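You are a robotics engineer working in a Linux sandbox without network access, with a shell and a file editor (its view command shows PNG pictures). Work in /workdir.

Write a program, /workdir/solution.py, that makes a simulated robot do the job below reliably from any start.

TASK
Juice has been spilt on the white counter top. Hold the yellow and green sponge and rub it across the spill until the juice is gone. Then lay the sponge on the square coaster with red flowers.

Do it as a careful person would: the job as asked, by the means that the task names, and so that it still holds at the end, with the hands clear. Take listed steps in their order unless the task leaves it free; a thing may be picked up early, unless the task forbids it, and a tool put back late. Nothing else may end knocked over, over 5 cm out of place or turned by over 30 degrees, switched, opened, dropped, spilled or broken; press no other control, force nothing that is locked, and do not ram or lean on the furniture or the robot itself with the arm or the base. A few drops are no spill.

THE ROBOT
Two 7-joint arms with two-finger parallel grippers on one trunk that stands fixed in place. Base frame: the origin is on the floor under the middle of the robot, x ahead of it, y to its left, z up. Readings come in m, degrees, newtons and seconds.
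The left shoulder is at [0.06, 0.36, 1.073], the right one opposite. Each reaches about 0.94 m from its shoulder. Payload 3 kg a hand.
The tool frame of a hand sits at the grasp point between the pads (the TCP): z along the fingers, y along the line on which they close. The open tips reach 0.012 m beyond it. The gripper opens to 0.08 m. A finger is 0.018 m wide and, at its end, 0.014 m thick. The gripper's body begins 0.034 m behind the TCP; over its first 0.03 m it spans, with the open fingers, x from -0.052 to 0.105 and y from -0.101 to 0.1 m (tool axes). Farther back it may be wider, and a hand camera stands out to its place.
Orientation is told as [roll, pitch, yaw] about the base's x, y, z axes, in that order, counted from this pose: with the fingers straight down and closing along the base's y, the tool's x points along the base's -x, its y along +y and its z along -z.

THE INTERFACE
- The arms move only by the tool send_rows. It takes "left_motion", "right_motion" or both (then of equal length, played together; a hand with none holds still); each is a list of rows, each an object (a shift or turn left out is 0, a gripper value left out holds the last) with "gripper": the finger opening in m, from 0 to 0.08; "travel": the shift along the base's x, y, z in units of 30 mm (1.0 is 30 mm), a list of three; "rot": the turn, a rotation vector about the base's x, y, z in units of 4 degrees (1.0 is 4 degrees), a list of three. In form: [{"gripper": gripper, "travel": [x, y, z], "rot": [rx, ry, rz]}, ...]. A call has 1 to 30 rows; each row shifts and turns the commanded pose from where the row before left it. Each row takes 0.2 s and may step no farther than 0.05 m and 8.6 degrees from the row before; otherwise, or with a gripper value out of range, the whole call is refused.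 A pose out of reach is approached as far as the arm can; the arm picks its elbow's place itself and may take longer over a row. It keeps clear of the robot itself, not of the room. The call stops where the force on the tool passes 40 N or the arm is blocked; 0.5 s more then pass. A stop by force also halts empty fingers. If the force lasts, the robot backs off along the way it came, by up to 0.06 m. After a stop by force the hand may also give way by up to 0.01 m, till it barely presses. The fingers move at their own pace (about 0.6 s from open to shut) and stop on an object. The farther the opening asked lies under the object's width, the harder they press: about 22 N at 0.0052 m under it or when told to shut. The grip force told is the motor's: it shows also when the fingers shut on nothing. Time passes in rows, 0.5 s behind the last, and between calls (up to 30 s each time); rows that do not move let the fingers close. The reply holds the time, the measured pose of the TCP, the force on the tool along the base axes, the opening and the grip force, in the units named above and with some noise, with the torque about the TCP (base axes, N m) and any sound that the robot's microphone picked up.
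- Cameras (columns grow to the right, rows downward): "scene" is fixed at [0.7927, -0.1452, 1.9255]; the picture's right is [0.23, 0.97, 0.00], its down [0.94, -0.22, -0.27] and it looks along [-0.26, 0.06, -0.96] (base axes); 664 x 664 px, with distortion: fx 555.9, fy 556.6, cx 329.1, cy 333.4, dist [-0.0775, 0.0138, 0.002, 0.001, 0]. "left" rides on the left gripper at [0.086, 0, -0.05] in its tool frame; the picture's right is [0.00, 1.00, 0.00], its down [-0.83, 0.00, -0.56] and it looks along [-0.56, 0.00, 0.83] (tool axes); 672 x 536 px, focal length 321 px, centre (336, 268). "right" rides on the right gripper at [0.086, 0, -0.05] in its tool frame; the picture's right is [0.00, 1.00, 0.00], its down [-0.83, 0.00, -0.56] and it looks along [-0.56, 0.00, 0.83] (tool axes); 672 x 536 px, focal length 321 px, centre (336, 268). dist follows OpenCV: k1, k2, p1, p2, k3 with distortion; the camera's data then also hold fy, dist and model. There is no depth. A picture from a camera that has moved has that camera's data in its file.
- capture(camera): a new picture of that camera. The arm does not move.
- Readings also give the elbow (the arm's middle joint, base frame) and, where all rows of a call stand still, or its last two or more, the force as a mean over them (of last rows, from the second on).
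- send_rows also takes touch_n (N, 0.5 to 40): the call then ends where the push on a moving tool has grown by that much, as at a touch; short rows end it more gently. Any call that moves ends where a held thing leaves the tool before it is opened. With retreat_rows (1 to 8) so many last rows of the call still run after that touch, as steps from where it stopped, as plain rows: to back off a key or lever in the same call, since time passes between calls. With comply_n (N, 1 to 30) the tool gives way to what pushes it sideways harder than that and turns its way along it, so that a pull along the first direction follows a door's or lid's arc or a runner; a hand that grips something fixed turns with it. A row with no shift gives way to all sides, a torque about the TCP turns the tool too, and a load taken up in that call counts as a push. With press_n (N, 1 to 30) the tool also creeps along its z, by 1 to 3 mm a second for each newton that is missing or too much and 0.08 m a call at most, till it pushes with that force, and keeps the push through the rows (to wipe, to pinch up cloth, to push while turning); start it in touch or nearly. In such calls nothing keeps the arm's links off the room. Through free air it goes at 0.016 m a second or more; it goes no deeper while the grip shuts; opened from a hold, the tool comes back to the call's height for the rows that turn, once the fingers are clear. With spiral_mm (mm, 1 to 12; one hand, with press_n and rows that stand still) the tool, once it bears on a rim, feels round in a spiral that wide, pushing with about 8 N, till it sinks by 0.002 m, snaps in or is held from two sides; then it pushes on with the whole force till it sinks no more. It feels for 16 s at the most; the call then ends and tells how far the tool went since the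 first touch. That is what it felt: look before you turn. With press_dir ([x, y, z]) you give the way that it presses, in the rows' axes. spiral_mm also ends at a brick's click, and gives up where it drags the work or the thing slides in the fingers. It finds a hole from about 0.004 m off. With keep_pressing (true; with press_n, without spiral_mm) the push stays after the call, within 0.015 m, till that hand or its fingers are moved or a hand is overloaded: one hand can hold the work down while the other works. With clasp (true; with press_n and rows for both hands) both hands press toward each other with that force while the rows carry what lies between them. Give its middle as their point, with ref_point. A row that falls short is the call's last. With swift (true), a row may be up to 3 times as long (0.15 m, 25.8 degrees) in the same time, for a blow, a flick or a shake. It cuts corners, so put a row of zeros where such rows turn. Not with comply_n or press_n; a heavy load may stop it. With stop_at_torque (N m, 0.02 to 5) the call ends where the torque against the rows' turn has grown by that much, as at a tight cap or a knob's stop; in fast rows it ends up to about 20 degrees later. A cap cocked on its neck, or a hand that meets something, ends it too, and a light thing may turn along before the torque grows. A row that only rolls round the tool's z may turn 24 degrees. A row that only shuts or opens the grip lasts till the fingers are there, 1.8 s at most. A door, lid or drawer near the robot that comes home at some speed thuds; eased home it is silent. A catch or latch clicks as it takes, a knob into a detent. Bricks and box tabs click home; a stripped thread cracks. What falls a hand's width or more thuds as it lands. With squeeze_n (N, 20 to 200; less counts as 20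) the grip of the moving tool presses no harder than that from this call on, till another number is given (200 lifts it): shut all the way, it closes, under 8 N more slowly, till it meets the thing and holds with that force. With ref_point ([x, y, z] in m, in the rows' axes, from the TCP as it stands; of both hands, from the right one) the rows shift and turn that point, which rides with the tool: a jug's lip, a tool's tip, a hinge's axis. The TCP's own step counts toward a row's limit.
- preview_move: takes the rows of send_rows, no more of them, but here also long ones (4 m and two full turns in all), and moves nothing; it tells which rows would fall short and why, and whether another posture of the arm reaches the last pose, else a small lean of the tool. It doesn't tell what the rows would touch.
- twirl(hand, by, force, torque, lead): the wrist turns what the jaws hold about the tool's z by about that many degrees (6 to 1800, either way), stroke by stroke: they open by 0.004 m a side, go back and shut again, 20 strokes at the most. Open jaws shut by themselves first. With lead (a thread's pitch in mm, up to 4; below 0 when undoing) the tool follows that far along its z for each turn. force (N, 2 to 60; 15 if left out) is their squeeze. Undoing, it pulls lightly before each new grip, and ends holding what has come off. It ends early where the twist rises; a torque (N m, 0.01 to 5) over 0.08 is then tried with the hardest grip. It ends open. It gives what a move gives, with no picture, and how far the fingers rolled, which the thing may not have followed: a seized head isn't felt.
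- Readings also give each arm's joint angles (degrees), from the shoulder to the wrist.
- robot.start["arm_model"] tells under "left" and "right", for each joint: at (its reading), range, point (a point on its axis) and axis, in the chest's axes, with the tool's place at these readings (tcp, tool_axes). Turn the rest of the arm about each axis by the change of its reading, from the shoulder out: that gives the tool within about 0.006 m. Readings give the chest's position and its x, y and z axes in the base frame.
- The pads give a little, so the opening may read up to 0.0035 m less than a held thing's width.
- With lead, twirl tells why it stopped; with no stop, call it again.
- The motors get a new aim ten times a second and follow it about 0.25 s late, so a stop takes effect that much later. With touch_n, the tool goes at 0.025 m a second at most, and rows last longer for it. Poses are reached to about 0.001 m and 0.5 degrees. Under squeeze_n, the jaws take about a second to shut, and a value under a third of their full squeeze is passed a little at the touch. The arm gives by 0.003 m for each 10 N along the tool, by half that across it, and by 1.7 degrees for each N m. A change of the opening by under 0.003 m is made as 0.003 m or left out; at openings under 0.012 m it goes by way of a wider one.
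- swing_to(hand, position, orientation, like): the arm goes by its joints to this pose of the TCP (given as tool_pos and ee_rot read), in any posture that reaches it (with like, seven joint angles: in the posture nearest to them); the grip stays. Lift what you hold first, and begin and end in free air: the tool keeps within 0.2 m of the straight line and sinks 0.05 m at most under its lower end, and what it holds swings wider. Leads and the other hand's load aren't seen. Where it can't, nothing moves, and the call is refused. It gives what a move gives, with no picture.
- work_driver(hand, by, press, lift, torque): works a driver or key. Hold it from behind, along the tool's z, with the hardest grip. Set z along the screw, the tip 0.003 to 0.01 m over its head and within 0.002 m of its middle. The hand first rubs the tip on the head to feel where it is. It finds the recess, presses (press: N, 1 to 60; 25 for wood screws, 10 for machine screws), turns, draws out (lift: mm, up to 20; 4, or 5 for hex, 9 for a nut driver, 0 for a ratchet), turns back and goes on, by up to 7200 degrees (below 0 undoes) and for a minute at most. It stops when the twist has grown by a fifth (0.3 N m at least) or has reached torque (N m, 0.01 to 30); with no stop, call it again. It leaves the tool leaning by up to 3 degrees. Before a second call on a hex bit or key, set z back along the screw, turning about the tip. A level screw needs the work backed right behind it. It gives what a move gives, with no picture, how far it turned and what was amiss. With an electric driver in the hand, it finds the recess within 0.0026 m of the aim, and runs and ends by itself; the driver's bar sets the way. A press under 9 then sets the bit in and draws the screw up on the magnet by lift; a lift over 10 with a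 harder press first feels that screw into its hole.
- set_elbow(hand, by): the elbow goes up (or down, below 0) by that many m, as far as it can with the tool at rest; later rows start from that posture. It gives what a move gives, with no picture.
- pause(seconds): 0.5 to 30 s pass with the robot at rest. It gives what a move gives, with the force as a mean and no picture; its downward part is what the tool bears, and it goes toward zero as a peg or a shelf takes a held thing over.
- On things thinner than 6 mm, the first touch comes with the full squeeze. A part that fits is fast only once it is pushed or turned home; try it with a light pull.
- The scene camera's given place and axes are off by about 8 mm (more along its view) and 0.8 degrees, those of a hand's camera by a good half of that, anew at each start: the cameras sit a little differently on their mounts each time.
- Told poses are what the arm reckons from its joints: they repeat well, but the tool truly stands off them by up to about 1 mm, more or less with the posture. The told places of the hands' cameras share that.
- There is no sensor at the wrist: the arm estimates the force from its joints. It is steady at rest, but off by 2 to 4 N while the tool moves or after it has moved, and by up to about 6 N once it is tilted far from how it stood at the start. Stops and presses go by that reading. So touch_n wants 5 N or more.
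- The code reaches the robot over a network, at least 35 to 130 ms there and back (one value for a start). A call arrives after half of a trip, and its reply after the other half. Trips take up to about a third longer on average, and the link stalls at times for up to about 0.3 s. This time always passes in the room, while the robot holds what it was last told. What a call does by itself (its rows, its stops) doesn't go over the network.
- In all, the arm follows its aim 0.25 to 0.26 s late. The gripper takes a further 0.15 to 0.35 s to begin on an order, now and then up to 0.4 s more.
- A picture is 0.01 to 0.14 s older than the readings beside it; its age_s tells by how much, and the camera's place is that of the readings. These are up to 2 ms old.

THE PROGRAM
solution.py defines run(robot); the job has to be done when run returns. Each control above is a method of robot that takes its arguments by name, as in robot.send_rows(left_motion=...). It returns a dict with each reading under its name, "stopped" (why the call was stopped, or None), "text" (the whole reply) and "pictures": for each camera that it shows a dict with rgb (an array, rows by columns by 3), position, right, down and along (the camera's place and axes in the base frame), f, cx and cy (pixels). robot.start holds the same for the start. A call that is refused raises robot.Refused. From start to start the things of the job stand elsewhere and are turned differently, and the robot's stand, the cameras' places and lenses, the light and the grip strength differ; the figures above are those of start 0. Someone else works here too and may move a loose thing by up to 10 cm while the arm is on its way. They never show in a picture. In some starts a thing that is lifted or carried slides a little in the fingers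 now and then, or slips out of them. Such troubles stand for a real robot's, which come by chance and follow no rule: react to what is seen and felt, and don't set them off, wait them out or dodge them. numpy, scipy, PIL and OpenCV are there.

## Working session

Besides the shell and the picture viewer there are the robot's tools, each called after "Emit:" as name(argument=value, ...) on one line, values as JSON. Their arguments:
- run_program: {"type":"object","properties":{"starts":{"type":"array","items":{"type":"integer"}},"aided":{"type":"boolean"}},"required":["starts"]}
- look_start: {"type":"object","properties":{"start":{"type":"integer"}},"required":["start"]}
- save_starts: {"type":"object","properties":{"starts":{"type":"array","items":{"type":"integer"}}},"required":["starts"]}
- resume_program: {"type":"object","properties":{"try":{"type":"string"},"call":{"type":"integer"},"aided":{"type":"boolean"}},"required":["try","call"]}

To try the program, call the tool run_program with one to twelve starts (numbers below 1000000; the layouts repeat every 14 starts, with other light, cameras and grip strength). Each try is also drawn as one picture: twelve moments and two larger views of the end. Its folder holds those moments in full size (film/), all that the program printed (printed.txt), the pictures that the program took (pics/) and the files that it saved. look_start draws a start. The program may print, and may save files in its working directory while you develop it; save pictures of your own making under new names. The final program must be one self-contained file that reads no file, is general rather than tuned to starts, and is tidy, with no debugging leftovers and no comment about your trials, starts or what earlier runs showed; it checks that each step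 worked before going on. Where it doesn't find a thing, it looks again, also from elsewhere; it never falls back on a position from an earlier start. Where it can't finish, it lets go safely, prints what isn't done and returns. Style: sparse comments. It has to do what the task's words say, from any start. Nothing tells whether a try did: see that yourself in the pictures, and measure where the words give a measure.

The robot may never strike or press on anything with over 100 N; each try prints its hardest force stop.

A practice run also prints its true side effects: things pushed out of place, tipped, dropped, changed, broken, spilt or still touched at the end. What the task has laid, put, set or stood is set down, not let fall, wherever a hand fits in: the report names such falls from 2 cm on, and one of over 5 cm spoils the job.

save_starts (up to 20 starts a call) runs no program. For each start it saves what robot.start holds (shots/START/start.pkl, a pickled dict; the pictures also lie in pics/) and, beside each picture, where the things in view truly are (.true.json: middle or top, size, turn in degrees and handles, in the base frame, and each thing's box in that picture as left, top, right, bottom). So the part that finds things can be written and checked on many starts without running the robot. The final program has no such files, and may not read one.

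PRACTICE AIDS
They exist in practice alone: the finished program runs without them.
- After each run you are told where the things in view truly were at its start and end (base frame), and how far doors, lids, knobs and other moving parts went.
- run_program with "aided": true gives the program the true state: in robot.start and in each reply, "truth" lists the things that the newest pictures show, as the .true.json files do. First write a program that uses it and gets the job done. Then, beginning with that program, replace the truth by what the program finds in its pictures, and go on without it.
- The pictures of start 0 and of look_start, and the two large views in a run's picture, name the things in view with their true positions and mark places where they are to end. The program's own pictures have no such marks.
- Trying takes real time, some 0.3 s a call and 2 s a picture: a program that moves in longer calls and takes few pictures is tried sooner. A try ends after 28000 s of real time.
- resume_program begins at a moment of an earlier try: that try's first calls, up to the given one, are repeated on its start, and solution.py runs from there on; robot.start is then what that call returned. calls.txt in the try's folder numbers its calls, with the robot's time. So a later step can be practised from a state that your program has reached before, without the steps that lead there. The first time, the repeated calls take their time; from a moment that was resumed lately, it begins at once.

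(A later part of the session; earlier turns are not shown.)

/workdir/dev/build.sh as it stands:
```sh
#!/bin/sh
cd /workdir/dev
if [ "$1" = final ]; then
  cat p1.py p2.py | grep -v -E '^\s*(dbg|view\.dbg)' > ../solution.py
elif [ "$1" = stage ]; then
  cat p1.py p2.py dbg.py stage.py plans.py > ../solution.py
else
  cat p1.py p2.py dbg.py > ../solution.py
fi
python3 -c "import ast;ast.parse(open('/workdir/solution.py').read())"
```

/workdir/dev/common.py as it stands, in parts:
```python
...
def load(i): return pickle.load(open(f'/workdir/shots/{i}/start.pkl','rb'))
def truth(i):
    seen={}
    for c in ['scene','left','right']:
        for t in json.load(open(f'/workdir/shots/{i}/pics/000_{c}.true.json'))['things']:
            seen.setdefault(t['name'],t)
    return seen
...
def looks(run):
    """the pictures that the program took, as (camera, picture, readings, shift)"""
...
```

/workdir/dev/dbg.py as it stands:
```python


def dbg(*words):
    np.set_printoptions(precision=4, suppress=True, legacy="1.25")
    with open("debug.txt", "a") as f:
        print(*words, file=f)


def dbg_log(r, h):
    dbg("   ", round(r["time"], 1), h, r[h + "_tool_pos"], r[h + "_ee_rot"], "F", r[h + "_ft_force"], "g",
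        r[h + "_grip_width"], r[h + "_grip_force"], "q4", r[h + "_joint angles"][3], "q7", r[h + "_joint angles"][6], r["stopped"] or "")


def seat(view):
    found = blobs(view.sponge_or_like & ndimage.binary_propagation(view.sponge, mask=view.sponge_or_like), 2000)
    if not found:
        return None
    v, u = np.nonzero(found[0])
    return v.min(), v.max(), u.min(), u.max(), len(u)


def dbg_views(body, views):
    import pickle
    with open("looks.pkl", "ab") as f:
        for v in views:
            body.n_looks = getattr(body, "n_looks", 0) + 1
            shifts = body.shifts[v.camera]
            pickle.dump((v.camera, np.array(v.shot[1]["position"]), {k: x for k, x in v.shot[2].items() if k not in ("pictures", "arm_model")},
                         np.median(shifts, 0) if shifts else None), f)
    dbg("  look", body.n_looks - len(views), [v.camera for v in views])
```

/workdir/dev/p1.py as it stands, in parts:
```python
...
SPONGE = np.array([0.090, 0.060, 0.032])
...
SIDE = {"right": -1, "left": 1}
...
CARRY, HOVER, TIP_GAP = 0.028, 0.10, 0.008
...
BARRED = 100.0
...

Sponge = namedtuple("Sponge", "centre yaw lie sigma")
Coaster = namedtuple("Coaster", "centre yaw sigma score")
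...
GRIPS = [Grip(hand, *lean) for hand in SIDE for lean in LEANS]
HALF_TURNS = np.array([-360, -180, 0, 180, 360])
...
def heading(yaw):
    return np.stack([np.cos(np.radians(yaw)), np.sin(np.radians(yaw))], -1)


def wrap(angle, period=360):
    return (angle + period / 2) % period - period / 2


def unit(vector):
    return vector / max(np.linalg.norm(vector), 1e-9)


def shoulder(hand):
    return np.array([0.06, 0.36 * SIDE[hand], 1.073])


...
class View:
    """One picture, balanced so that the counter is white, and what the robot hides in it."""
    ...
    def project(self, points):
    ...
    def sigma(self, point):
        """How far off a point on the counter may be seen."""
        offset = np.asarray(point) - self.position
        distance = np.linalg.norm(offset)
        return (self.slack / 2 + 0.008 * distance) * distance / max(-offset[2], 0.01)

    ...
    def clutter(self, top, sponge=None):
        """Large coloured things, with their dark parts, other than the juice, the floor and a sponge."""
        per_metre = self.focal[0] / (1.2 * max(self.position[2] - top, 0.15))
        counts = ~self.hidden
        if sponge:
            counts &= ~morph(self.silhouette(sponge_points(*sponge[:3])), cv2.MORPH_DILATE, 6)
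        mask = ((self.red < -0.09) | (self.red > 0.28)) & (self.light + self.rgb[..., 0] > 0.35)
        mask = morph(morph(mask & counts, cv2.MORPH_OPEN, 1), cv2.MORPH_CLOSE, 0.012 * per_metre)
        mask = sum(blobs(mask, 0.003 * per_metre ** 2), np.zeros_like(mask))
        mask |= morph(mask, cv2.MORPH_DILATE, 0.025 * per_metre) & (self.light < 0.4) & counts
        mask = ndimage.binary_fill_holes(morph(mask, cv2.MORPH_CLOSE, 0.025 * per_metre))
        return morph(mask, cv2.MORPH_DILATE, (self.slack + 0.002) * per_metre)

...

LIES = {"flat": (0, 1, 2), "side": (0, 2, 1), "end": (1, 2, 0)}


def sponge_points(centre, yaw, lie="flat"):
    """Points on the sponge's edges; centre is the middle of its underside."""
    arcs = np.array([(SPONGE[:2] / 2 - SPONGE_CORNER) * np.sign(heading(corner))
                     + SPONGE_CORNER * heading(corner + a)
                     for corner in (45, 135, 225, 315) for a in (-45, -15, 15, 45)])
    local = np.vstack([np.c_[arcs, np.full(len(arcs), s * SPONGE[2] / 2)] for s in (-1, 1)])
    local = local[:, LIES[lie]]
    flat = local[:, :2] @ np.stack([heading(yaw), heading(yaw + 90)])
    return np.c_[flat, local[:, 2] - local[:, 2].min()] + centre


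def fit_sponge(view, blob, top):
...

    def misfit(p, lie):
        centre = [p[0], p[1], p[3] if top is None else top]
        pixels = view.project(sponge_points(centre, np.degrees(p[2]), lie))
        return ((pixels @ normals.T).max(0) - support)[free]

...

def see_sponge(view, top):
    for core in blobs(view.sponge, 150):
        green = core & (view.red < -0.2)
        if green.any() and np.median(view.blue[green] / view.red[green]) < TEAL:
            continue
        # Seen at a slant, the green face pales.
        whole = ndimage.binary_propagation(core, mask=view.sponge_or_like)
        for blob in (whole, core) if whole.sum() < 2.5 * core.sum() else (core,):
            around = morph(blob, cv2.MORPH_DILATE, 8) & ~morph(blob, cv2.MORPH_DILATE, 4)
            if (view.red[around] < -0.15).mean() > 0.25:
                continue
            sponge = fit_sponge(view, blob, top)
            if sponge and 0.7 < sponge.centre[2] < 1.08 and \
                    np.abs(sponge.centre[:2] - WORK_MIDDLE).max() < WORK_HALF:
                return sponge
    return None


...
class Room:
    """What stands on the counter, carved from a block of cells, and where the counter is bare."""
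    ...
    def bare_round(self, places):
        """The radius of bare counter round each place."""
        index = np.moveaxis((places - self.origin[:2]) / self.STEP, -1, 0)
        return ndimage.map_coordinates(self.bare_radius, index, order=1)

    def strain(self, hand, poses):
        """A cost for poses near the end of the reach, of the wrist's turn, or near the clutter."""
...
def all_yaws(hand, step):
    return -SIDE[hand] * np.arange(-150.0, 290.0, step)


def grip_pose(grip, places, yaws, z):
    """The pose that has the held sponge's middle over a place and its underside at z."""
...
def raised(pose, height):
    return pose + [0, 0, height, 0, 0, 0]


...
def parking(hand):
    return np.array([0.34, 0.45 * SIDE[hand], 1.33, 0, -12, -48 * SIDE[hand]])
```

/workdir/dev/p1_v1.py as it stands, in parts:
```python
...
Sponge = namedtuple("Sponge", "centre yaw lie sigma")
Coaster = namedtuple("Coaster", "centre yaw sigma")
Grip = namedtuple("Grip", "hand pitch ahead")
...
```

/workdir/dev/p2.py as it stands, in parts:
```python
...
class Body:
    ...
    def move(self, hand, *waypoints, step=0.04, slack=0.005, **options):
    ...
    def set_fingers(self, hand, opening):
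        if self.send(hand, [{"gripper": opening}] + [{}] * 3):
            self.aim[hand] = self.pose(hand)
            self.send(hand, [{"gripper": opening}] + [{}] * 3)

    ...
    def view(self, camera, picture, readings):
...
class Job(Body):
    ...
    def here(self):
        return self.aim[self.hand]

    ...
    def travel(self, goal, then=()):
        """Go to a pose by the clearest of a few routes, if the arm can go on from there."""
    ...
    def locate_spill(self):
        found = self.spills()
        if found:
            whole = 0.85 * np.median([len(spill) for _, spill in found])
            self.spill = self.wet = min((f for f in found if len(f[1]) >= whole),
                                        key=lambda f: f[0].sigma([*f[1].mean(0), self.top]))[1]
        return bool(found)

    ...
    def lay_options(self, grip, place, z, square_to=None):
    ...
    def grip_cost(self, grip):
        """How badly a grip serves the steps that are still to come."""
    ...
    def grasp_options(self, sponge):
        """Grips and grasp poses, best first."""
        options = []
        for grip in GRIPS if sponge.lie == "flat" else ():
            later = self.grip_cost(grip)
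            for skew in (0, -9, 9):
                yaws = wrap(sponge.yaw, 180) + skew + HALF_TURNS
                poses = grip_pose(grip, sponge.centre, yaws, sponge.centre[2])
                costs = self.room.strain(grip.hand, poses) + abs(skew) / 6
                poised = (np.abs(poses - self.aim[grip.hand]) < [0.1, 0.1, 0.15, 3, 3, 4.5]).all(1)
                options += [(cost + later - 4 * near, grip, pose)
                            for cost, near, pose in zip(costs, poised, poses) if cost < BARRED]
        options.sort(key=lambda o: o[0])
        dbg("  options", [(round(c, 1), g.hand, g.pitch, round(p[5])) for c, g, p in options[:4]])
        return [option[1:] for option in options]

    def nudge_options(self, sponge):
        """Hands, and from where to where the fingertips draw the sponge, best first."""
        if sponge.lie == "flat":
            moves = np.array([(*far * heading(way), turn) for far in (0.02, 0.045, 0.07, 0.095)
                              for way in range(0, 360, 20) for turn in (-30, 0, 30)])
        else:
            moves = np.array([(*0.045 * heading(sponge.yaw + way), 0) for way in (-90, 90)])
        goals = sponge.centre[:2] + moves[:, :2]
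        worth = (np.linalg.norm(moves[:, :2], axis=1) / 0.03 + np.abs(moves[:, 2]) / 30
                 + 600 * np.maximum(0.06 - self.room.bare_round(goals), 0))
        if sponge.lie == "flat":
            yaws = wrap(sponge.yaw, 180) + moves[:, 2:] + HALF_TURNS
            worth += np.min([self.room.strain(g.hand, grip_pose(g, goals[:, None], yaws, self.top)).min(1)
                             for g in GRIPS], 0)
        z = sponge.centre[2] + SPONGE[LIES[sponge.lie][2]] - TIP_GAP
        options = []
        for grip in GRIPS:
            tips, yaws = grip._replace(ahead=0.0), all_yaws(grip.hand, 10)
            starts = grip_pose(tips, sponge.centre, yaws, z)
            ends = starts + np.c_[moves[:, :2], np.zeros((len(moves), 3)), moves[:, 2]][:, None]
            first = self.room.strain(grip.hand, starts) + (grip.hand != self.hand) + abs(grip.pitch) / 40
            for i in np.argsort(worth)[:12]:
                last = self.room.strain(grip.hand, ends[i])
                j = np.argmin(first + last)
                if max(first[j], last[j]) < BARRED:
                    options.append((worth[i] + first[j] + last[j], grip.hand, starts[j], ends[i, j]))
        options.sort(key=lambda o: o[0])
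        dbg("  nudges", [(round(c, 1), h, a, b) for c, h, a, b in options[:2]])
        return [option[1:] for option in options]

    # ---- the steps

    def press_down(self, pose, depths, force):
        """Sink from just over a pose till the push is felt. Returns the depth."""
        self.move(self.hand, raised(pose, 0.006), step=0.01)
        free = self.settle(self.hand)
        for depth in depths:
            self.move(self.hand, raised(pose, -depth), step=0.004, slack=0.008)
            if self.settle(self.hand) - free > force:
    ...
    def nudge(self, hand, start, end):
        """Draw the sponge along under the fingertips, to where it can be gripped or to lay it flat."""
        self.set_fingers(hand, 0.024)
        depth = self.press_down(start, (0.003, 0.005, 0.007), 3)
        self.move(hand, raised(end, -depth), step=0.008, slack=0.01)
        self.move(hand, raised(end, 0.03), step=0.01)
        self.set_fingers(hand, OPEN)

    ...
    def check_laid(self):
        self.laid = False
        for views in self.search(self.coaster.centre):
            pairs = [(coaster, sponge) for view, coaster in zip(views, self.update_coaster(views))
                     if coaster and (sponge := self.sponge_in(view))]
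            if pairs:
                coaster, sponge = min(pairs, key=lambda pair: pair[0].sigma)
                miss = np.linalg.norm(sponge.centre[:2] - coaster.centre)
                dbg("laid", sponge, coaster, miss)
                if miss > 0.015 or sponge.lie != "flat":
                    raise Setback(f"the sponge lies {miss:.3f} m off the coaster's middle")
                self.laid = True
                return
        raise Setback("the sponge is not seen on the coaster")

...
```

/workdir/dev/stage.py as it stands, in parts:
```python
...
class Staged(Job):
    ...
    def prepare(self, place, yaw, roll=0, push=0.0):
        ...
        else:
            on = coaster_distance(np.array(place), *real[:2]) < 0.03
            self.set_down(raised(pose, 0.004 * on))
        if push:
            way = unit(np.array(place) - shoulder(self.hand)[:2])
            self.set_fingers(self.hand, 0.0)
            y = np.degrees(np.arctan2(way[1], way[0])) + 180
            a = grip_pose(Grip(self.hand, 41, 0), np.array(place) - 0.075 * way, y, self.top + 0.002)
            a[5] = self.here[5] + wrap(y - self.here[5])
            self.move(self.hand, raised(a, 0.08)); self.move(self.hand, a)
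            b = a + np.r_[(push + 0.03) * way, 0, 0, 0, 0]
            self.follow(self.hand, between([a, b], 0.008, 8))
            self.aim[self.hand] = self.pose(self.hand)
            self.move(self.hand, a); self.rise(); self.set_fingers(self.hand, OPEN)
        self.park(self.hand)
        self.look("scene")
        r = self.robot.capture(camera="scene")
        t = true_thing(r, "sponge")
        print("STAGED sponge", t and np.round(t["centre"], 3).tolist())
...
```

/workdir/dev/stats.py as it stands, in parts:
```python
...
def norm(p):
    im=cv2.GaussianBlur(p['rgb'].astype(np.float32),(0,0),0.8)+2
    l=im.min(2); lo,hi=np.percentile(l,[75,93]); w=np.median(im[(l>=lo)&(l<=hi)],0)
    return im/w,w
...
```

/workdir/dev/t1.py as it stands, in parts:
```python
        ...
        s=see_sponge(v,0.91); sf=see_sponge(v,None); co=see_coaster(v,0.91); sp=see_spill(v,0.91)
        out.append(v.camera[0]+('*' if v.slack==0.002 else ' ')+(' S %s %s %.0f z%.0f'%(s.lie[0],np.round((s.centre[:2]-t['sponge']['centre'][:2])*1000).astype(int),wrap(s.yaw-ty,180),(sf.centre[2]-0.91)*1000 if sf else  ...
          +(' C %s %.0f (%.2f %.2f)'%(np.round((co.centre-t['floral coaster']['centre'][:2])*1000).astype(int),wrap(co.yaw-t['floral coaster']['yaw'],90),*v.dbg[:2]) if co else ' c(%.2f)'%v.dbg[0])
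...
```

Emit:
run_program(starts=[35,18,30,33,24], aided=true)

```text
start 35: the program ran to its end; ended at 47 s after 30 calls; force stops 0; side effects: none; picture: runs/012_start35/film.png
truly, at the start (base frame, m): sponge middle [0.699, -0.255, 0.926]; floral coaster middle [0.43, 0.042, 0.912], turned 17.0 degrees; tape end middle [0.66, 0.277, 1.016], its own corners [[0.697, 0.265, 1.032], [0.636, 0.31, 1.003], [0.621, 0.29, 1.003], [0.683, 0.245, 1.032]], 100% lying open; tape hub middle [0.709, 0.24, 0.989], turned 54.0 degrees; tape roll middle [0.709, 0.24, 0.988], turned 54.0 degrees; tape dispenser middle [0.704, 0.244, 0.961], turned -36.0 degrees; gumball middle [0.738, 0.34, 1.022], turned -45.0 degrees; gumball middle [0.751, 0.333, 1.021], turned -45.0 degrees; gumball middle [0.728, 0.351, 1.021], turned -45.0 degrees; gumball middle [0.767, 0.328, 1.028], turned -45.0 degrees; gumball middle [0.743, 0.349, 1.011], turned -45.0 degrees; gumball middle [0.766, 0.344, 1.031], turned -45.0 degrees; gumball middle [0.757, 0.343, 1.011], turned -45.0 degrees; gumball middle [0.734, 0.361, 1.011], turned -45.0 degrees; gumball middle [0.77, 0.338, 1.017], turned -45.0 degrees; gumball middle [0.727, 0.371, 1.02], turned -45.0 degrees
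truly, at the end (base frame, m): sponge middle [0.801, -0.221, 0.926]; floral coaster middle [0.43, 0.042, 0.912], turned 17.0 degrees; top left unit drawer middle [1.065, -0.391, 0.78], slid to 0.0 (shut 0.0, open 0.475)
truly, parts that move: top left unit drawer slides from 0 (shut) to 475 (open) mm: 0 at the start, 0 to 0 on the way, 0 at the end; tear bar turns from 0 (shut) to 35 (open) degrees: -0.4 at the start, -0.4 to -0.4 on the way, -0.4 at the end; second left unit drawer slides from 0 (shut) to 475 (open) mm: 0 at the start, 0 to 0 on the way, 0 at the end
STAGE prepare ((0.8, -0.22), 100, 0, 0.12)
Traceback (most recent call last):
  File "solution.py", line 1314, in run
    job.prepare(*d)
    ~~~~~~~~~~~^^^^
  File "solution.py", line 1289, in prepare
    self.move(self.hand, raised(a, 0.08)); self.move(self.hand, a)
    ~~~~~~~~~^^^^^^^^^^^^^^^^^^^^^^^^^^^^
  File "solution.py", line 628, in move
    raise Setback(f"the {hand} hand did not get to its place")
<run_path>.Setback: the right hand did not get to its place

Not done: the juice is not wiped away and the sponge is not on the coaster. unused: {}

start 18: the program ran to its end; ended at 71 s after 50 calls; force stops 0; side effects: none; picture: runs/012_start18/film.png
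truly, at the start (base frame, m): sponge middle [0.942, -0.206, 0.926]; floral coaster middle [0.537, 0.059, 0.912], turned -130.0 degrees; tape end middle [0.66, 0.348, 1.016], its own corners [[0.697, 0.335, 1.032], [0.636, 0.38, 1.003], [0.621, 0.36, 1.003], [0.683, 0.315, 1.032]], 100% lying open; tape hub middle [0.709, 0.311, 0.989], turned 54.0 degrees; tape roll middle [0.709, 0.311, 0.988], turned 54.0 degrees; tape dispenser middle [0.704, 0.315, 0.961], turned -36.0 degrees; gumball middle [0.738, 0.41, 1.022], turned -45.0 degrees; gumball middle [0.728, 0.422, 1.021], turned -45.0 degrees; gumball middle [0.751, 0.404, 1.021], turned -45.0 degrees; gumball middle [0.767, 0.399, 1.028], turned -45.0 degrees; gumball machine lid middle [0.759, 0.439, 1.107], turned -123.0 degrees; gumball middle [0.743, 0.42, 1.011], turned -45.0 degrees; gumball middle [0.766, 0.414, 1.031], turned -45.0 degrees; gumball middle [0.734, 0.432, 1.011], turned -45.0 degrees; gumball middle [0.727, 0.442, 1.02], turned -45.0 degrees; gumball middle [0.77, 0.409, 1.017], turned -45.0 degrees
truly, at the end (base frame, m): sponge middle [0.995, -0.182, 0.926]; floral coaster middle [0.537, 0.059, 0.912], turned -130.0 degrees
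truly, parts that move: top left unit drawer slides from 0 (shut) to 475 (open) mm: 0 at the start, 0 to 0 on the way, 0 at the end; tear bar turns from 0 (shut) to 35 (open) degrees: -0.5 at the start, -0.5 to -0.5 on the way, -0.5 at the end; second left unit drawer slides from 0 (shut) to 475 (open) mm: 0 at the start, 0 to 0 on the way, 0 at the end
STAGE prepare ((0.9, -0.2), 10, 0, 0.08)
STAGED sponge [0.995, -0.182, 0.926]
Traceback (most recent call last):
  File "solution.py", line 1315, in run
    job.work()
    ~~~~~~~~^^
  File "solution.py", line 1137, in work
    if self.advance():
       ~~~~~~~~~~~~^^
  File "solution.py", line 1118, in advance
    self.pick_up()
    ~~~~~~~~~~~~^^
  File "solution.py", line 989, in pick_up
    nudge = self.hover(sponge, grasps)
  File "solution.py", line 967, in hover
    for hand, start, end in self.nudge_options(sponge)[:6]:
                            ~~~~~~~~~~~~~~~~~~^^^^^^^^
  File "solution.py", line 922, in nudge_options
    worth += np.min([self.room.strain(g.hand, grip_pose(g, goals[:, None], yaws, self.top)).min(1)
                     ~~~~~~~~~~~~~~~~^^^^^^^^^^^^^^^^^^^^^^^^^^^^^^^^^^^^^^^^^^^^^^^^^^^^^^
  File "solution.py", line 497, in strain
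    centre, last_joint = wrist(hand, poses)
                         ~~~~~^^^^^^^^^^^^^
  File "solution.py", line 84, in wrist
    axes = tool_axes(poses)
  File "solution.py", line 51, in tool_axes
    turn = Rotation.from_euler("xyz", np.asarray(poses)[..., 3:], degrees=True)
  File "scipy/spatial/transform/_rotation.pyx", line 1428, in scipy.spatial.transform._rotation.Rotation.from_euler
  File "scipy/spatial/transform/_rotation.pyx", line 541, in scipy.spatial.transform._rotation._format_angles
ValueError: Expected `angles` to be at most 2-dimensional with width equal to number of axes specified, got (216, 5, 3) for shape

Not done: the juice is not wiped away and the sponge is not on the coaster. unused: {}

start 30: the program ran to its end; ended at 112 s after 93 calls; force stops 0; side effects: none; picture: runs/012_start30/film.png
truly, at the start (base frame, m): sponge middle [0.743, -0.183, 0.926]; floral coaster middle [0.487, 0.1, 0.912], turned 37.0 degrees; tape end middle [0.624, 0.312, 1.016], its own corners [[0.662, 0.3, 1.032], [0.601, 0.345, 1.003], [0.586, 0.325, 1.003], [0.647, 0.28, 1.032]], 100% lying open; tape hub middle [0.674, 0.276, 0.989], turned 54.0 degrees; tape roll middle [0.674, 0.276, 0.988], turned 54.0 degrees; tape dispenser middle [0.668, 0.28, 0.961], turned -36.0 degrees; gumball machine lid middle [0.724, 0.404, 1.107], turned -123.0 degrees; gumball middle [0.702, 0.375, 1.022], turned -45.0 degrees; gumball middle [0.716, 0.369, 1.021], turned -45.0 degrees; gumball middle [0.732, 0.364, 1.028], turned -45.0 degrees; gumball middle [0.693, 0.387, 1.021], turned -45.0 degrees; gumball middle [0.73, 0.379, 1.031], turned -45.0 degrees; gumball middle [0.708, 0.385, 1.011], turned -45.0 degrees; gumball middle [0.746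, 0.372, 1.027], turned -45.0 degrees; gumball middle [0.734, 0.374, 1.017], turned -45.0 degrees; gumball middle [0.721, 0.379, 1.011], turned -45.0 degrees
truly, at the end (base frame, m): sponge middle [0.488, 0.098, 0.931]; floral coaster middle [0.487, 0.1, 0.912], turned 37.0 degrees; gumball machine lid middle [0.724, 0.404, 1.107], turned -123.0 degrees; tape end middle [0.624, 0.312, 1.016], its own corners [[0.662, 0.3, 1.032], [0.601, 0.345, 1.003], [0.586, 0.325, 1.003], [0.647, 0.28, 1.032]], 100% lying open
truly, parts that move: tear bar turns from 0 (shut) to 35 (open) degrees: -0.4 at the start, -0.4 to -0.4 on the way, -0.4 at the end; top left unit drawer slides from 0 (shut) to 475 (open) mm: 0 at the start, 0 to 0 on the way, 0 at the end; first stirring spring turns from 0 (shut) to 100 (open) degrees: -0 at the start, -0 to -0 on the way, -0 at the end
STAGE prepare ((0.68, -0.15), 10, 58)
STAGED sponge [0.682, -0.128, 0.926]
Done. unused: {}

start 33: the program ran to its end; ended at 110 s after 93 calls; force stops 0; side effects: none; picture: runs/012_start33/film.png
truly, at the start (base frame, m): sponge middle [0.8, -0.106, 0.926]; floral coaster middle [0.493, -0.022, 0.912], turned 17.0 degrees; tape end middle [0.589, 0.348, 1.016], its own corners [[0.627, 0.335, 1.032], [0.566, 0.38, 1.003], [0.551, 0.36, 1.003], [0.612, 0.315, 1.032]], 100% lying open; tape hub middle [0.639, 0.311, 0.989], turned 54.0 degrees; tape roll middle [0.639, 0.311, 0.988], turned 54.0 degrees; gumball machine lid middle [0.688, 0.439, 1.107], turned -123.0 degrees; gumball middle [0.667, 0.41, 1.022], turned -45.0 degrees; gumball middle [0.681, 0.404, 1.021], turned -45.0 degrees; gumball middle [0.697, 0.399, 1.028], turned -45.0 degrees; gumball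 middle [0.657, 0.422, 1.021], turned -45.0 degrees; gumball middle [0.695, 0.414, 1.031], turned -45.0 degrees; tape dispenser middle [0.633, 0.315, 0.961], turned -36.0 degrees; gumball middle [0.672, 0.42, 1.011], turned -45.0 degrees; gumball middle [0.71, 0.407, 1.027], turned -45.0 degrees; gumball middle [0.699, 0.409, 1.017], turned -45.0 degrees; gumball middle [0.686, 0.414, 1.011], turned -45.0 degrees
truly, at the end (base frame, m): sponge middle [0.489, -0.021, 0.931]; floral coaster middle [0.492, -0.022, 0.912], turned 17.0 degrees; gumball machine lid middle [0.688, 0.439, 1.107], turned -123.0 degrees; tape end middle [0.589, 0.348, 1.016], its own corners [[0.627, 0.335, 1.032], [0.566, 0.38, 1.003], [0.551, 0.36, 1.003], [0.612, 0.315, 1.032]], 100% lying open; gumball middle [0.652, 0.455, 1.026], turned -45.0 degrees; gumball middle [0.661, 0.467, 1.025], turned -45.0 degrees; gumball middle [0.656, 0.442, 1.02], turned -45.0 degrees; gumball middle [0.657, 0.422, 1.021], turned -45.0 degrees; gumball middle [0.671, 0.463, 1.035], turned -45.0 degrees; gumball middle [0.668, 0.443, 1.029], turned -45.0 degrees; gumball middle [0.674, 0.477, 1.03], turned -45.0 degrees
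truly, parts that move: tear bar turns from 0 (shut) to 35 (open) degrees: -0.4 at the start, -0.4 to -0.4 on the way, -0.4 at the end; top left unit drawer slides from 0 (shut) to 475 (open) mm: 0 at the start, 0 to 0 on the way, 0 at the end; left cupboard door turns from 0 (shut) to 108 (open) degrees: 0 at the start, 0 to 0 on the way, 0 at the end
STAGE prepare ((0.55, -0.02), 60)
STAGED sponge [0.552, -0.019, 0.93]
Done. unused: {}

start 24: the program ran to its end; ended at 122 s after 93 calls; force stops 0; side effects: none; picture: runs/012_start24/film.png
truly, at the start (base frame, m): sponge middle [0.857, 0.023, 0.926]; floral coaster middle [0.517, 0.025, 0.912], turned 127.0 degrees; tape end middle [0.624, 0.312, 1.016], its own corners [[0.662, 0.3, 1.032], [0.601, 0.345, 1.003], [0.586, 0.325, 1.003], [0.647, 0.28, 1.032]], 100% lying open; tape hub middle [0.674, 0.276, 0.989], turned 54.0 degrees; tape roll middle [0.674, 0.276, 0.988], turned 54.0 degrees; tape dispenser middle [0.668, 0.28, 0.961], turned -36.0 degrees; gumball machine lid middle [0.724, 0.404, 1.107], turned -123.0 degrees; gumball middle [0.702, 0.375, 1.022], turned -45.0 degrees; gumball middle [0.693, 0.386, 1.021], turned -45.0 degrees; gumball middle [0.716, 0.369, 1.021], turned -45.0 degrees; gumball middle [0.732, 0.364, 1.028], turned -45.0 degrees; gumball middle [0.73, 0.379, 1.031], turned -45.0 degrees; gumball middle [0.708, 0.385, 1.011], turned -45.0 degrees; gumball middle [0.692, 0.407, 1.02], turned -45.0 degrees; gumball middle [0.698, 0.396, 1.011], turned -45.0 degrees; gumball middle [0.703, 0.408, 1.029], turned -45.0 degrees
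truly, at the end (base frame, m): sponge middle [0.52, 0.021, 0.931]; floral coaster middle [0.517, 0.025, 0.912], turned 127.0 degrees; gumball machine lid middle [0.724, 0.404, 1.107], turned -123.0 degrees; tape end middle [0.624, 0.312, 1.016], its own corners [[0.662, 0.3, 1.032], [0.601, 0.345, 1.003], [0.586, 0.325, 1.003], [0.647, 0.28, 1.032]], 100% lying open
truly, parts that move: tear bar turns from 0 (shut) to 35 (open) degrees: -0.4 at the start, -0.4 to -0.4 on the way, -0.4 at the end; first stirring spring turns from 0 (shut) to 100 (open) degrees: -0 at the start, -0 to -0 on the way, -0 at the end; left cupboard door turns from 0 (shut) to 108 (open) degrees: 0 at the start, 0 to 0 on the way, 0 at the end
STAGE prepare ((0.89, 0.08), 20)
STAGED sponge [0.89, 0.081, 0.926]
Done. unused: {}
```

```bash
cd /workdir/dev; python3 - <<'EOF'
s=open('p1.py').read()
s=s.replace('''    turn = Rotation.from_euler("xyz", np.asarray(poses)[..., 3:], degrees=True)
    return turn.as_matrix() * [-1, 1, -1]
''','''    turn = Rotation.from_euler("xyz", poses[..., 3:].reshape(-1, 3), degrees=True)
    return turn.as_matrix().reshape(*poses.shape[:-1], 3, 3) * [-1, 1, -1]
''')
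s=s.replace('"centre yaw lie sigma"','"centre yaw sigma"')
s=s.replace('''LIES = {"flat": (0, 1, 2), "side": (0, 2, 1), "end": (1, 2, 0)}


def sponge_points(centre, yaw, lie="flat"):''','''def sponge_points(centre, yaw):''')
s=s.replace('''    local = np.vstack([np.c_[arcs, np.full(len(arcs), s * SPONGE[2] / 2)] for s in (-1, 1)])
    local = local[:, LIES[lie]]
    flat = local[:, :2] @ np.stack([heading(yaw), heading(yaw + 90)])
    return np.c_[flat, local[:, 2] - local[:, 2].min()] + centre
''','''    flat = arcs @ np.stack([heading(yaw), heading(yaw + 90)])
    return np.vstack([np.c_[flat, np.full(len(flat), z)] for z in (0, SPONGE[2])]) + centre
''')
old=s[s.index("    def misfit(p, lie):"):s.index("def see_sponge(")]
new='''    def placed(p):
        return np.array([p[0], p[1], p[3] if top is None else top]), np.degrees(p[2])

    def misfit(p):
        return ((view.project(sponge_points(*placed(p))) @ normals.T).max(0) - support)[free]

    firsts = [[*guess[:2], yaw, guess[2]][:4 if top is None else 3] for yaw in np.radians([0, 60, 120])]
    fit = min((least_squares(misfit, first, x_scale="jac", max_nfev=25) for first in firsts),
              key=lambda fit: fit.cost)
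    if np.sqrt(np.mean(fit.fun ** 2)) > 0.7 + 0.025 * np.sqrt(blob.sum()):
        return None
    centre, yaw = placed(fit.x)
    return Sponge(centre, yaw, view.sigma(centre))


'''
s=s.replace(old,new)
s=s.replace("sponge_points(*sponge[:3])","sponge_points(*sponge[:2])")
open('p1.py','w').write(s)
s=open('p2.py').read()
s=s.replace('''GRIPS if sponge.lie == "flat" else ():''','''GRIPS:''')
s=s.replace('''        if sponge.lie == "flat":
            moves = np.array([(*far * heading(way), turn) for far in (0.02, 0.045, 0.07, 0.095)
                              for way in range(0, 360, 20) for turn in (-30, 0, 30)])
        else:
            moves = np.array([(*0.045 * heading(sponge.yaw + way), 0) for way in (-90, 90)])
''','''        moves = np.array([(*far * heading(way), turn) for far in (0.02, 0.045, 0.07, 0.095)
                          for way in range(0, 360, 20) for turn in (-30, 0, 30)])
''')
s=s.replace('''        if sponge.lie == "flat":
            yaws = wrap(sponge.yaw, 180) + moves[:, 2:] + HALF_TURNS
            worth += np.min([self.room.strain(g.hand, grip_pose(g, goals[:, None], yaws, self.top)).min(1)
                             for g in GRIPS], 0)
        z = sponge.centre[2] + SPONGE[LIES[sponge.lie][2]] - TIP_GAP
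''','''        yaws = wrap(sponge.yaw, 180) + moves[:, 2:] + HALF_TURNS
        worth += np.min([self.room.strain(g.hand, grip_pose(g, goals[:, None], yaws, self.top)).min(1)
                         for g in GRIPS], 0)
        z = sponge.centre[2] + SPONGE[2] - TIP_GAP
''')
s=s.replace('''miss > 0.015 or sponge.lie != "flat":''','miss > 0.015:')
s=s.replace("to where it can be gripped or to lay it flat.","to where it can be gripped.")
open('p2.py','w').write(s)
EOF
grep -n "lie\b\|LIES" p1.py p2.py; sed -i 's/s.lie\[0\]/""/' t1.py
cat > t12.py <<'EOF'
import sys,glob,pickle,os
from common import *
exec(open('p1.py').read()+open('p2.py').read())
def dbg(*a): pass
RUNS={}
for r in sorted(glob.glob('/workdir/runs/0[01][0189]_*')+glob.glob('/workdir/runs/012_*')):
    n=int(r.split('start')[1])
    if os.path.exists(r+'/looks.pkl') and 'start123' not in r and n<54: RUNS[n%14]=(r.split('/')[-1],n)
for L,r in ((6,'009_start118'),(11,'010_start123'),(12,'009_start124'),(9,'009_start107')): RUNS.setdefault(L,(r,None))
class R: pass
def make(L):
    run,n=RUNS[L]; Ls=looks(run)[:3]; d=load(n if n is not None else L)
    rb=R(); rb.start=d; j=Job(rb); j.top=0.911
    j.survey_views=[View(*l) for l in Ls]+([View(c,d['pictures'][c],d) for c in d['pictures']] if n is not None else [])
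    j.locate_spill(); j.room=Room(j.top,j.survey_views)
    t=truth(L); j.coaster=Coaster(np.array(t['floral coaster']['centre'][:2]),t['floral coaster']['yaw'],0.003,1)
    c=np.array(t['sponge']['corners']);e=max([c[1]-c[0],c[2]-c[1]],key=lambda e:np.linalg.norm(e[:2]))
    s=Sponge(np.r_[t['sponge']['centre'][:2],j.top],np.degrees(np.arctan2(e[1],e[0])),0.003)
    j.aim={h:parking(h) for h in SIDE}
    return j,s
def job(L):
    j,s=make(L); out=''; out2=''
    cost={g:j.grip_cost(g) for g in GRIPS}; real=j.grip_cost; j.grip_cost=cost.get
    for far in (0.05,0.1):
        for way in range(0,360,30):
            m=s._replace(centre=s.centre+np.r_[far*heading(way),0])
            if j.room.bare_round(m.centre[None,:2])[0]<0.045: out+='_'; continue
            g=j.grasp_options(m)
            out+=g[0][0].hand[0] if g else ('N' if j.nudge_options(m) else 'X')
            c0=j.coaster
        out+=' '
    for far in (0.05,0.1):
        for way in range(0,360,30):
            p=j.coaster.centre+far*heading(way)
            if j.room.bare_round(p[None])[0]<0.04 and False: out2+='_'; continue
            b=min((min(c for c,_ in j.lay_options(g,p,j.top+0.004,j.coaster.yaw)),g.hand) for g in GRIPS)
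            out2+=b[1][0] if b[0]<10 else (b[1][0].upper() if b[0]<BARRED else 'X')
        out2+=' '
    return L,round(np.linalg.norm(s.centre[:2]-shoulder('right')[:2]),3),out,'|',out2
if __name__=='__main__':
    from multiprocessing import Pool
    for r in Pool(2).map(job,range(14)): print(*r)
EOF
time python3 t12.py
```

```text
multiprocessing.pool.RemoteTraceback: 
"""
Traceback (most recent call last):
  File "/workdir/dev/t12.py", line 22, in job
    j,s=make(L); out=''; out2=''
        ~~~~^^^
  File "/workdir/dev/t12.py", line 12, in make
    run,n=RUNS[L]; Ls=looks(run)[:3]; d=load(n if n is not None else L)
                      ~~~~~^^^^^
  File "/workdir/dev/common.py", line 36, in looks
    assert c in path,(c,path)
           ^^^^^^^^^
AssertionError: ('right', '/workdir/runs/012_start30/pics/036_scene.png')
"""

The above exception was the direct cause of the following exception:

Traceback (most recent call last):
  File "/workdir/dev/t12.py", line 42, in <module>
    for r in Pool(2).map(job,range(14)): print(*r)
             ~~~~~~~~~~~^^^^^^^^^^^^^^^
AssertionError: ('right', '/workdir/runs/012_start30/pics/036_scene.png')

real	0m23.556s
user	0m39.366s
sys	0m1.643s
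```

```bash
cd /workdir/dev; sed -i 's/            assert c in path,(c,path)/            if c not in os.path.basename(path): break/' common.py; time python3 t12.py
```

```text
0 0.779 rrrrrr____rr NNrrr______N  | llllllllllll llllllllllll 
1 0.832 rrrrrrrrrrrr XXrrrrrrrrrr  | llllllllllll llllllllllll 
2 0.706 rrrrrrrrrrrr rrrrrrrrrrrr  | llllllllllll llllllllllll 
3 0.584 rrrrrrrrrrrr rrrrrr____rr  | llllllllllll llllllllllll 
4 0.895 XXXrrrrrrrrX XXXXrrrrrrXX  | llllllllllll llllllllllll 
5 0.782 rrrrrrrrrrrr NNrr_rrrrrrr  | llllllllllll llllllllllll 
6 0.899 XXXrrrrrrrrX XXXrrrrrrrXX  | llllllllllll llllllllllll 
7 0.648 rrrrrr____rr rrrrrr____rr  | llllllllllll llllllllllll 
8 0.759 rrrrrrrrrrrr rrl___rrrrrr  | llllllllllll llllllllllll 
9 0.653 r_rrrrrrrrrr ___rrrrrrrrr  | llllllllllll llllllllllll 
10 0.884 rrlrrr__rrrr XXXll___rrrX  | llllllllllll llllllllllll 
11 0.844 NNNrrrrrrrrN XXNNrrrrrrNX  | llllllllllll llllllllllll 
12 0.866 XXNrrrrrrrrN XXXrrrrrrrXX  | llllllllllll lXXXllllllll 
13 0.828 rrrrrrrrrrrr XrrrrrrrrrNN  | llXXXlllrrll XXXXXllllrrX 
real	0m44.929s
user	1m18.078s
sys	0m2.195s
```

```bash
cd /workdir/dev; python3 - <<'EOF'
s=open('p2.py').read()
old=s[s.index("    def nudge_options(self, sponge):"):s.index("    # ---- the steps")]
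new='''    def nudge_options(self, sponge):
        """Hands, and from where to where the fingertips draw the sponge, best first."""
        moves = np.array([far * heading(way) for far in (0.03, 0.06, 0.09) for way in range(0, 360, 20)])
        goals = sponge.centre[:2] + moves
        yaws = wrap(sponge.yaw, 180) + HALF_TURNS + np.zeros((len(moves), 1))
        worth = np.min([self.room.strain(g.hand, grip_pose(g, goals[:, None], yaws, self.top)).min(1)
                        for g in GRIPS], 0)
        worth += np.linalg.norm(moves, axis=1) / 0.06 + 600 * np.maximum(0.06 - self.room.bare_round(goals), 0)
        frame, inner = np.stack([heading(sponge.yaw), heading(sponge.yaw + 90)]), SPONGE[:2] / 2 - 0.014
        options = []
        for grip in GRIPS:
            toward = frame @ unit(shoulder(grip.hand)[:2] - sponge.centre[:2])
            spot = sponge.centre[:2] + np.clip(0.04 * toward, -inner, inner) @ frame
            starts = grip_pose(grip._replace(ahead=0), spot, all_yaws(grip.hand, 10),
                               sponge.centre[2] + SPONGE[2] - TIP_GAP)
            first = self.room.strain(grip.hand, starts) + (grip.hand != self.hand) + abs(grip.pitch) / 40
            for i in np.argsort(worth)[:6]:
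                ends = starts + np.r_[moves[i], 0, 0, 0, 0]
                costs = np.maximum(first, self.room.strain(grip.hand, ends))
                j = np.argmin(costs)
                if costs[j] < BARRED:
                    options.append((worth[i] + costs[j], grip.hand, starts[j], ends[j]))
        options.sort(key=lambda o: o[0])
        dbg("  nudges", [(round(c, 1), h, a, b) for c, h, a, b in options[:2]])
        return [option[1:] for option in options]

'''
s=s.replace(old,new)
s=s.replace("self.set_fingers(hand, 0.024)","self.set_fingers(hand, 0.014)")
open('p2.py','w').write(s)
s=open('stage.py').read()
s=s.replace('''            a[5] = self.here[5] + wrap(y - self.here[5])
            self.move(self.hand, raised(a, 0.08)); self.move(self.hand, a)
''','''            self.travel(raised(a, 0.08)); self.move(self.hand, a)
''')
open('stage.py','w').write(s)
EOF
cat > plans.py <<'EOF'
PLANS = {
    7: {"prepare": ((0.80, -0.22), 100, 0, 0.10)},
    4: {"prepare": ((0.90, -0.2), 10, 0, 0.055)},
    2: {"prepare": ((0.80, -0.12), 65, 0, 0.10)},
}
EOF
sh build.sh stage; python3 t12.py | cut -c1-40
```

```text
0 0.779 rrrrrr____rr NNrrr______N  | lll
1 0.832 rrrrrrrrrrrr NNrrrrrrrrrr  | lll
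2 0.706 rrrrrrrrrrrr rrrrrrrrrrrr  | lll
3 0.584 rrrrrrrrrrrr rrrrrr____rr  | lll
4 0.895 NNNrrrrrrrrN XXXNrrrrrrNX  | lll
5 0.782 rrrrrrrrrrrr NNrr_rrrrrrr  | lll
6 0.899 NNNrrrrrrrrN XXXrrrrrrrNX  | lll
7 0.648 rrrrrr____rr rrrrrr____rr  | lll
8 0.759 rrrrrrrrrrrr rrl___rrrrrr  | lll
9 0.653 r_rrrrrrrrrr ___rrrrrrrrr  | lll
10 0.884 rrlrrr__rrrr XXXll___rrrN  | ll
11 0.844 NNNrrrrrrrrN XNNNrrrrrrNN  | ll
12 0.866 NNNrrrrrrrrN XXNrrrrrrrNX  | ll
13 0.828 rrrrrrrrrrrr NrrrrrrrrrNN  | ll
```

Emit:
run_program(starts=[35,18,30], aided=true)

```text
start 35: the program ran to its end; ended at 1364 s after 1127 calls; force stops 0; side effects: none; picture: runs/013_start35/film.png
truly, at the start (base frame, m): sponge middle [0.699, -0.255, 0.926]; floral coaster middle [0.43, 0.042, 0.912], turned 17.0 degrees; tape end middle [0.66, 0.277, 1.016], its own corners [[0.697, 0.265, 1.032], [0.636, 0.31, 1.003], [0.621, 0.29, 1.003], [0.683, 0.245, 1.032]], 100% lying open; tape hub middle [0.709, 0.24, 0.989], turned 54.0 degrees; tape roll middle [0.709, 0.24, 0.988], turned 54.0 degrees; tape dispenser middle [0.704, 0.244, 0.961], turned -36.0 degrees; gumball middle [0.738, 0.34, 1.022], turned -45.0 degrees; gumball middle [0.751, 0.333, 1.021], turned -45.0 degrees; gumball middle [0.728, 0.351, 1.021], turned -45.0 degrees; gumball middle [0.767, 0.328, 1.028], turned -45.0 degrees; gumball middle [0.743, 0.349, 1.011], turned -45.0 degrees; gumball middle [0.766, 0.344, 1.031], turned -45.0 degrees; gumball middle [0.757, 0.343, 1.011], turned -45.0 degrees; gumball middle [0.734, 0.361, 1.011], turned -45.0 degrees; gumball middle [0.77, 0.338, 1.017], turned -45.0 degrees; gumball middle [0.727, 0.371, 1.02], turned -45.0 degrees
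truly, at the end (base frame, m): sponge middle [0.856, -0.205, 0.943]; floral coaster middle [0.43, 0.042, 0.912], turned 17.0 degrees
truly, parts that move: top left unit drawer slides from 0 (shut) to 475 (open) mm: 0 at the start, 0 to 0 on the way, 0 at the end; tear bar turns from 0 (shut) to 35 (open) degrees: -0.4 at the start, -0.4 to -0.4 on the way, -0.4 at the end; second left unit drawer slides from 0 (shut) to 475 (open) mm: 0 at the start, 0 to 0 on the way, 0 at the end; first stirring spring turns from 0 (shut) to 100 (open) degrees: -0 at the start, -0 to -0 on the way, -0 at the end
STAGE prepare ((0.8, -0.22), 100, 0, 0.1)
STAGED sponge [0.9, -0.202, 0.926]
Setback: the hand could not be brought over the sponge
Setback: the hand could not be brought over the sponge
Setback: the hand could not be brought over the sponge
Setback: the sponge is nowhere to be seen
Setback: the sponge is nowhere to be seen
Setback: the hand could not be brought over the sponge
Setback: the sponge is nowhere to be seen
Setback: the hand could not be brought over the sponge
Setback: the sponge is nowhere to be seen
Setback: the sponge is nowhere to be seen
Setback: the hand could not be brought over the sponge
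Setback: the hand could not be brought over the sponge
Setback: the sponge is nowhere to be seen
Setback: the hand could not be brought over the sponge
Not done: the juice is not wiped away and the sponge is not on the coaster. unused: {}

start 18: the program ran to its end; ended at 44 s after 48 calls; force stops 0; side effects: none; picture: runs/013_start18/film.png
truly, at the start (base frame, m): sponge middle [0.942, -0.206, 0.926]; floral coaster middle [0.537, 0.059, 0.912], turned -130.0 degrees; tape end middle [0.66, 0.348, 1.016], its own corners [[0.697, 0.335, 1.032], [0.636, 0.38, 1.003], [0.621, 0.36, 1.003], [0.683, 0.315, 1.032]], 100% lying open; tape hub middle [0.709, 0.311, 0.989], turned 54.0 degrees; tape roll middle [0.709, 0.311, 0.988], turned 54.0 degrees; tape dispenser middle [0.704, 0.315, 0.961], turned -36.0 degrees; gumball middle [0.738, 0.41, 1.022], turned -45.0 degrees; gumball middle [0.728, 0.422, 1.021], turned -45.0 degrees; gumball middle [0.751, 0.404, 1.021], turned -45.0 degrees; gumball middle [0.767, 0.399, 1.028], turned -45.0 degrees; gumball machine lid middle [0.759, 0.439, 1.107], turned -123.0 degrees; gumball middle [0.743, 0.42, 1.011], turned -45.0 degrees; gumball middle [0.766, 0.414, 1.031], turned -45.0 degrees; gumball middle [0.734, 0.432, 1.011], turned -45.0 degrees; gumball middle [0.727, 0.442, 1.02], turned -45.0 degrees; gumball middle [0.77, 0.409, 1.017], turned -45.0 degrees
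truly, at the end (base frame, m): sponge middle [0.942, -0.206, 0.926]; floral coaster middle [0.537, 0.059, 0.912], turned -130.0 degrees; top left unit drawer middle [1.065, -0.321, 0.78], slid to 0.0 (shut 0.0, open 0.475); tear bar middle [1.101, 0.109, 1.084], turned to -0.5 degrees (shut 0.0, open 35.0); marbled wrapping paper middle [1.129, 0.143, 1.068], its own corners [[0.833, 0.369, 1.011], [1.37, -0.141, 1.011], [1.422, -0.086, 1.116], [0.885, 0.423, 1.116]], 23% lying open; wooden spindle middle [1.139, 0.149, 1.063], turned -44.0 degrees; marbled wrapping paper roll middle [1.137, 0.151, 1.061], turned -43.0 degrees; paper roll stand middle [1.139, 0.149, 1.012], turned -44.0 degrees
truly, parts that move: top left unit drawer slides from 0 (shut) to 475 (open) mm: 0 at the start, 0 to 0 on the way, 0 at the end; tear bar turns from 0 (shut) to 35 (open) degrees: -0.5 at the start, -0.5 to -0.5 on the way, -0.5 at the end; second left unit drawer slides from 0 (shut) to 475 (open) mm: 0 at the start, 0 to 0 on the way, 0 at the end
STAGE prepare ((0.9, -0.2), 10, 0, 0.055)
Traceback (most recent call last):
  File "solution.py", line 1299, in run
    job.prepare(*d)
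    ~~~~~~~~~~~^^^^
  File "solution.py", line 1254, in prepare
    self.pick_up()
    ~~~~~~~~~~~~^^
  File "solution.py", line 982, in pick_up
    raise Setback("the hand could not be brought over the sponge")
<run_path>.Setback: the hand could not be brought over the sponge

Not done: the juice is not wiped away and the sponge is not on the coaster. unused: {}

start 30: the program ran to its end; ended at 38 s after 48 calls; force stops 0; side effects: none; picture: runs/013_start30/film.png
truly, at the start (base frame, m): sponge middle [0.743, -0.183, 0.926]; floral coaster middle [0.487, 0.1, 0.912], turned 37.0 degrees; tape end middle [0.624, 0.312, 1.016], its own corners [[0.662, 0.3, 1.032], [0.601, 0.345, 1.003], [0.586, 0.325, 1.003], [0.647, 0.28, 1.032]], 100% lying open; tape hub middle [0.674, 0.276, 0.989], turned 54.0 degrees; tape roll middle [0.674, 0.276, 0.988], turned 54.0 degrees; tape dispenser middle [0.668, 0.28, 0.961], turned -36.0 degrees; gumball machine lid middle [0.724, 0.404, 1.107], turned -123.0 degrees; gumball middle [0.702, 0.375, 1.022], turned -45.0 degrees; gumball middle [0.716, 0.369, 1.021], turned -45.0 degrees; gumball middle [0.732, 0.364, 1.028], turned -45.0 degrees; gumball middle [0.693, 0.387, 1.021], turned -45.0 degrees; gumball middle [0.73, 0.379, 1.031], turned -45.0 degrees; gumball middle [0.708, 0.385, 1.011], turned -45.0 degrees; gumball middle [0.746, 0.372, 1.027], turned -45.0 degrees; gumball middle [0.734, 0.374, 1.017], turned -45.0 degrees; gumball middle [0.721, 0.379, 1.011], turned -45.0 degrees
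truly, at the end (base frame, m): sponge middle [0.743, -0.183, 0.926]; floral coaster middle [0.487, 0.1, 0.912], turned 37.0 degrees; tear bar middle [1.066, 0.074, 1.084], turned to -0.4 degrees (shut 0.0, open 35.0); gumball machine lid middle [0.724, 0.404, 1.107], turned -123.0 degrees; tape end middle [0.624, 0.312, 1.016], its own corners [[0.662, 0.3, 1.032], [0.601, 0.345, 1.003], [0.586, 0.325, 1.003], [0.647, 0.28, 1.032]], 100% lying open
truly, parts that move: top left unit drawer slides from 0 (shut) to 475 (open) mm: 0 at the start, 0 to 0 on the way, 0 at the end; tear bar turns from 0 (shut) to 35 (open) degrees: -0.4 at the start, -0.4 to -0.4 on the way, -0.4 at the end
STAGE prepare ((0.8, -0.12), 65, 0, 0.1)
Traceback (most recent call last):
  File "solution.py", line 1299, in run
    job.prepare(*d)
    ~~~~~~~~~~~^^^^
  File "solution.py", line 1254, in prepare
    self.pick_up()
    ~~~~~~~~~~~~^^
  File "solution.py", line 982, in pick_up
    raise Setback("the hand could not be brought over the sponge")
<run_path>.Setback: the hand could not be brought over the sponge

Not done: the juice is not wiped away and the sponge is not on the coaster. unused: {}
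```

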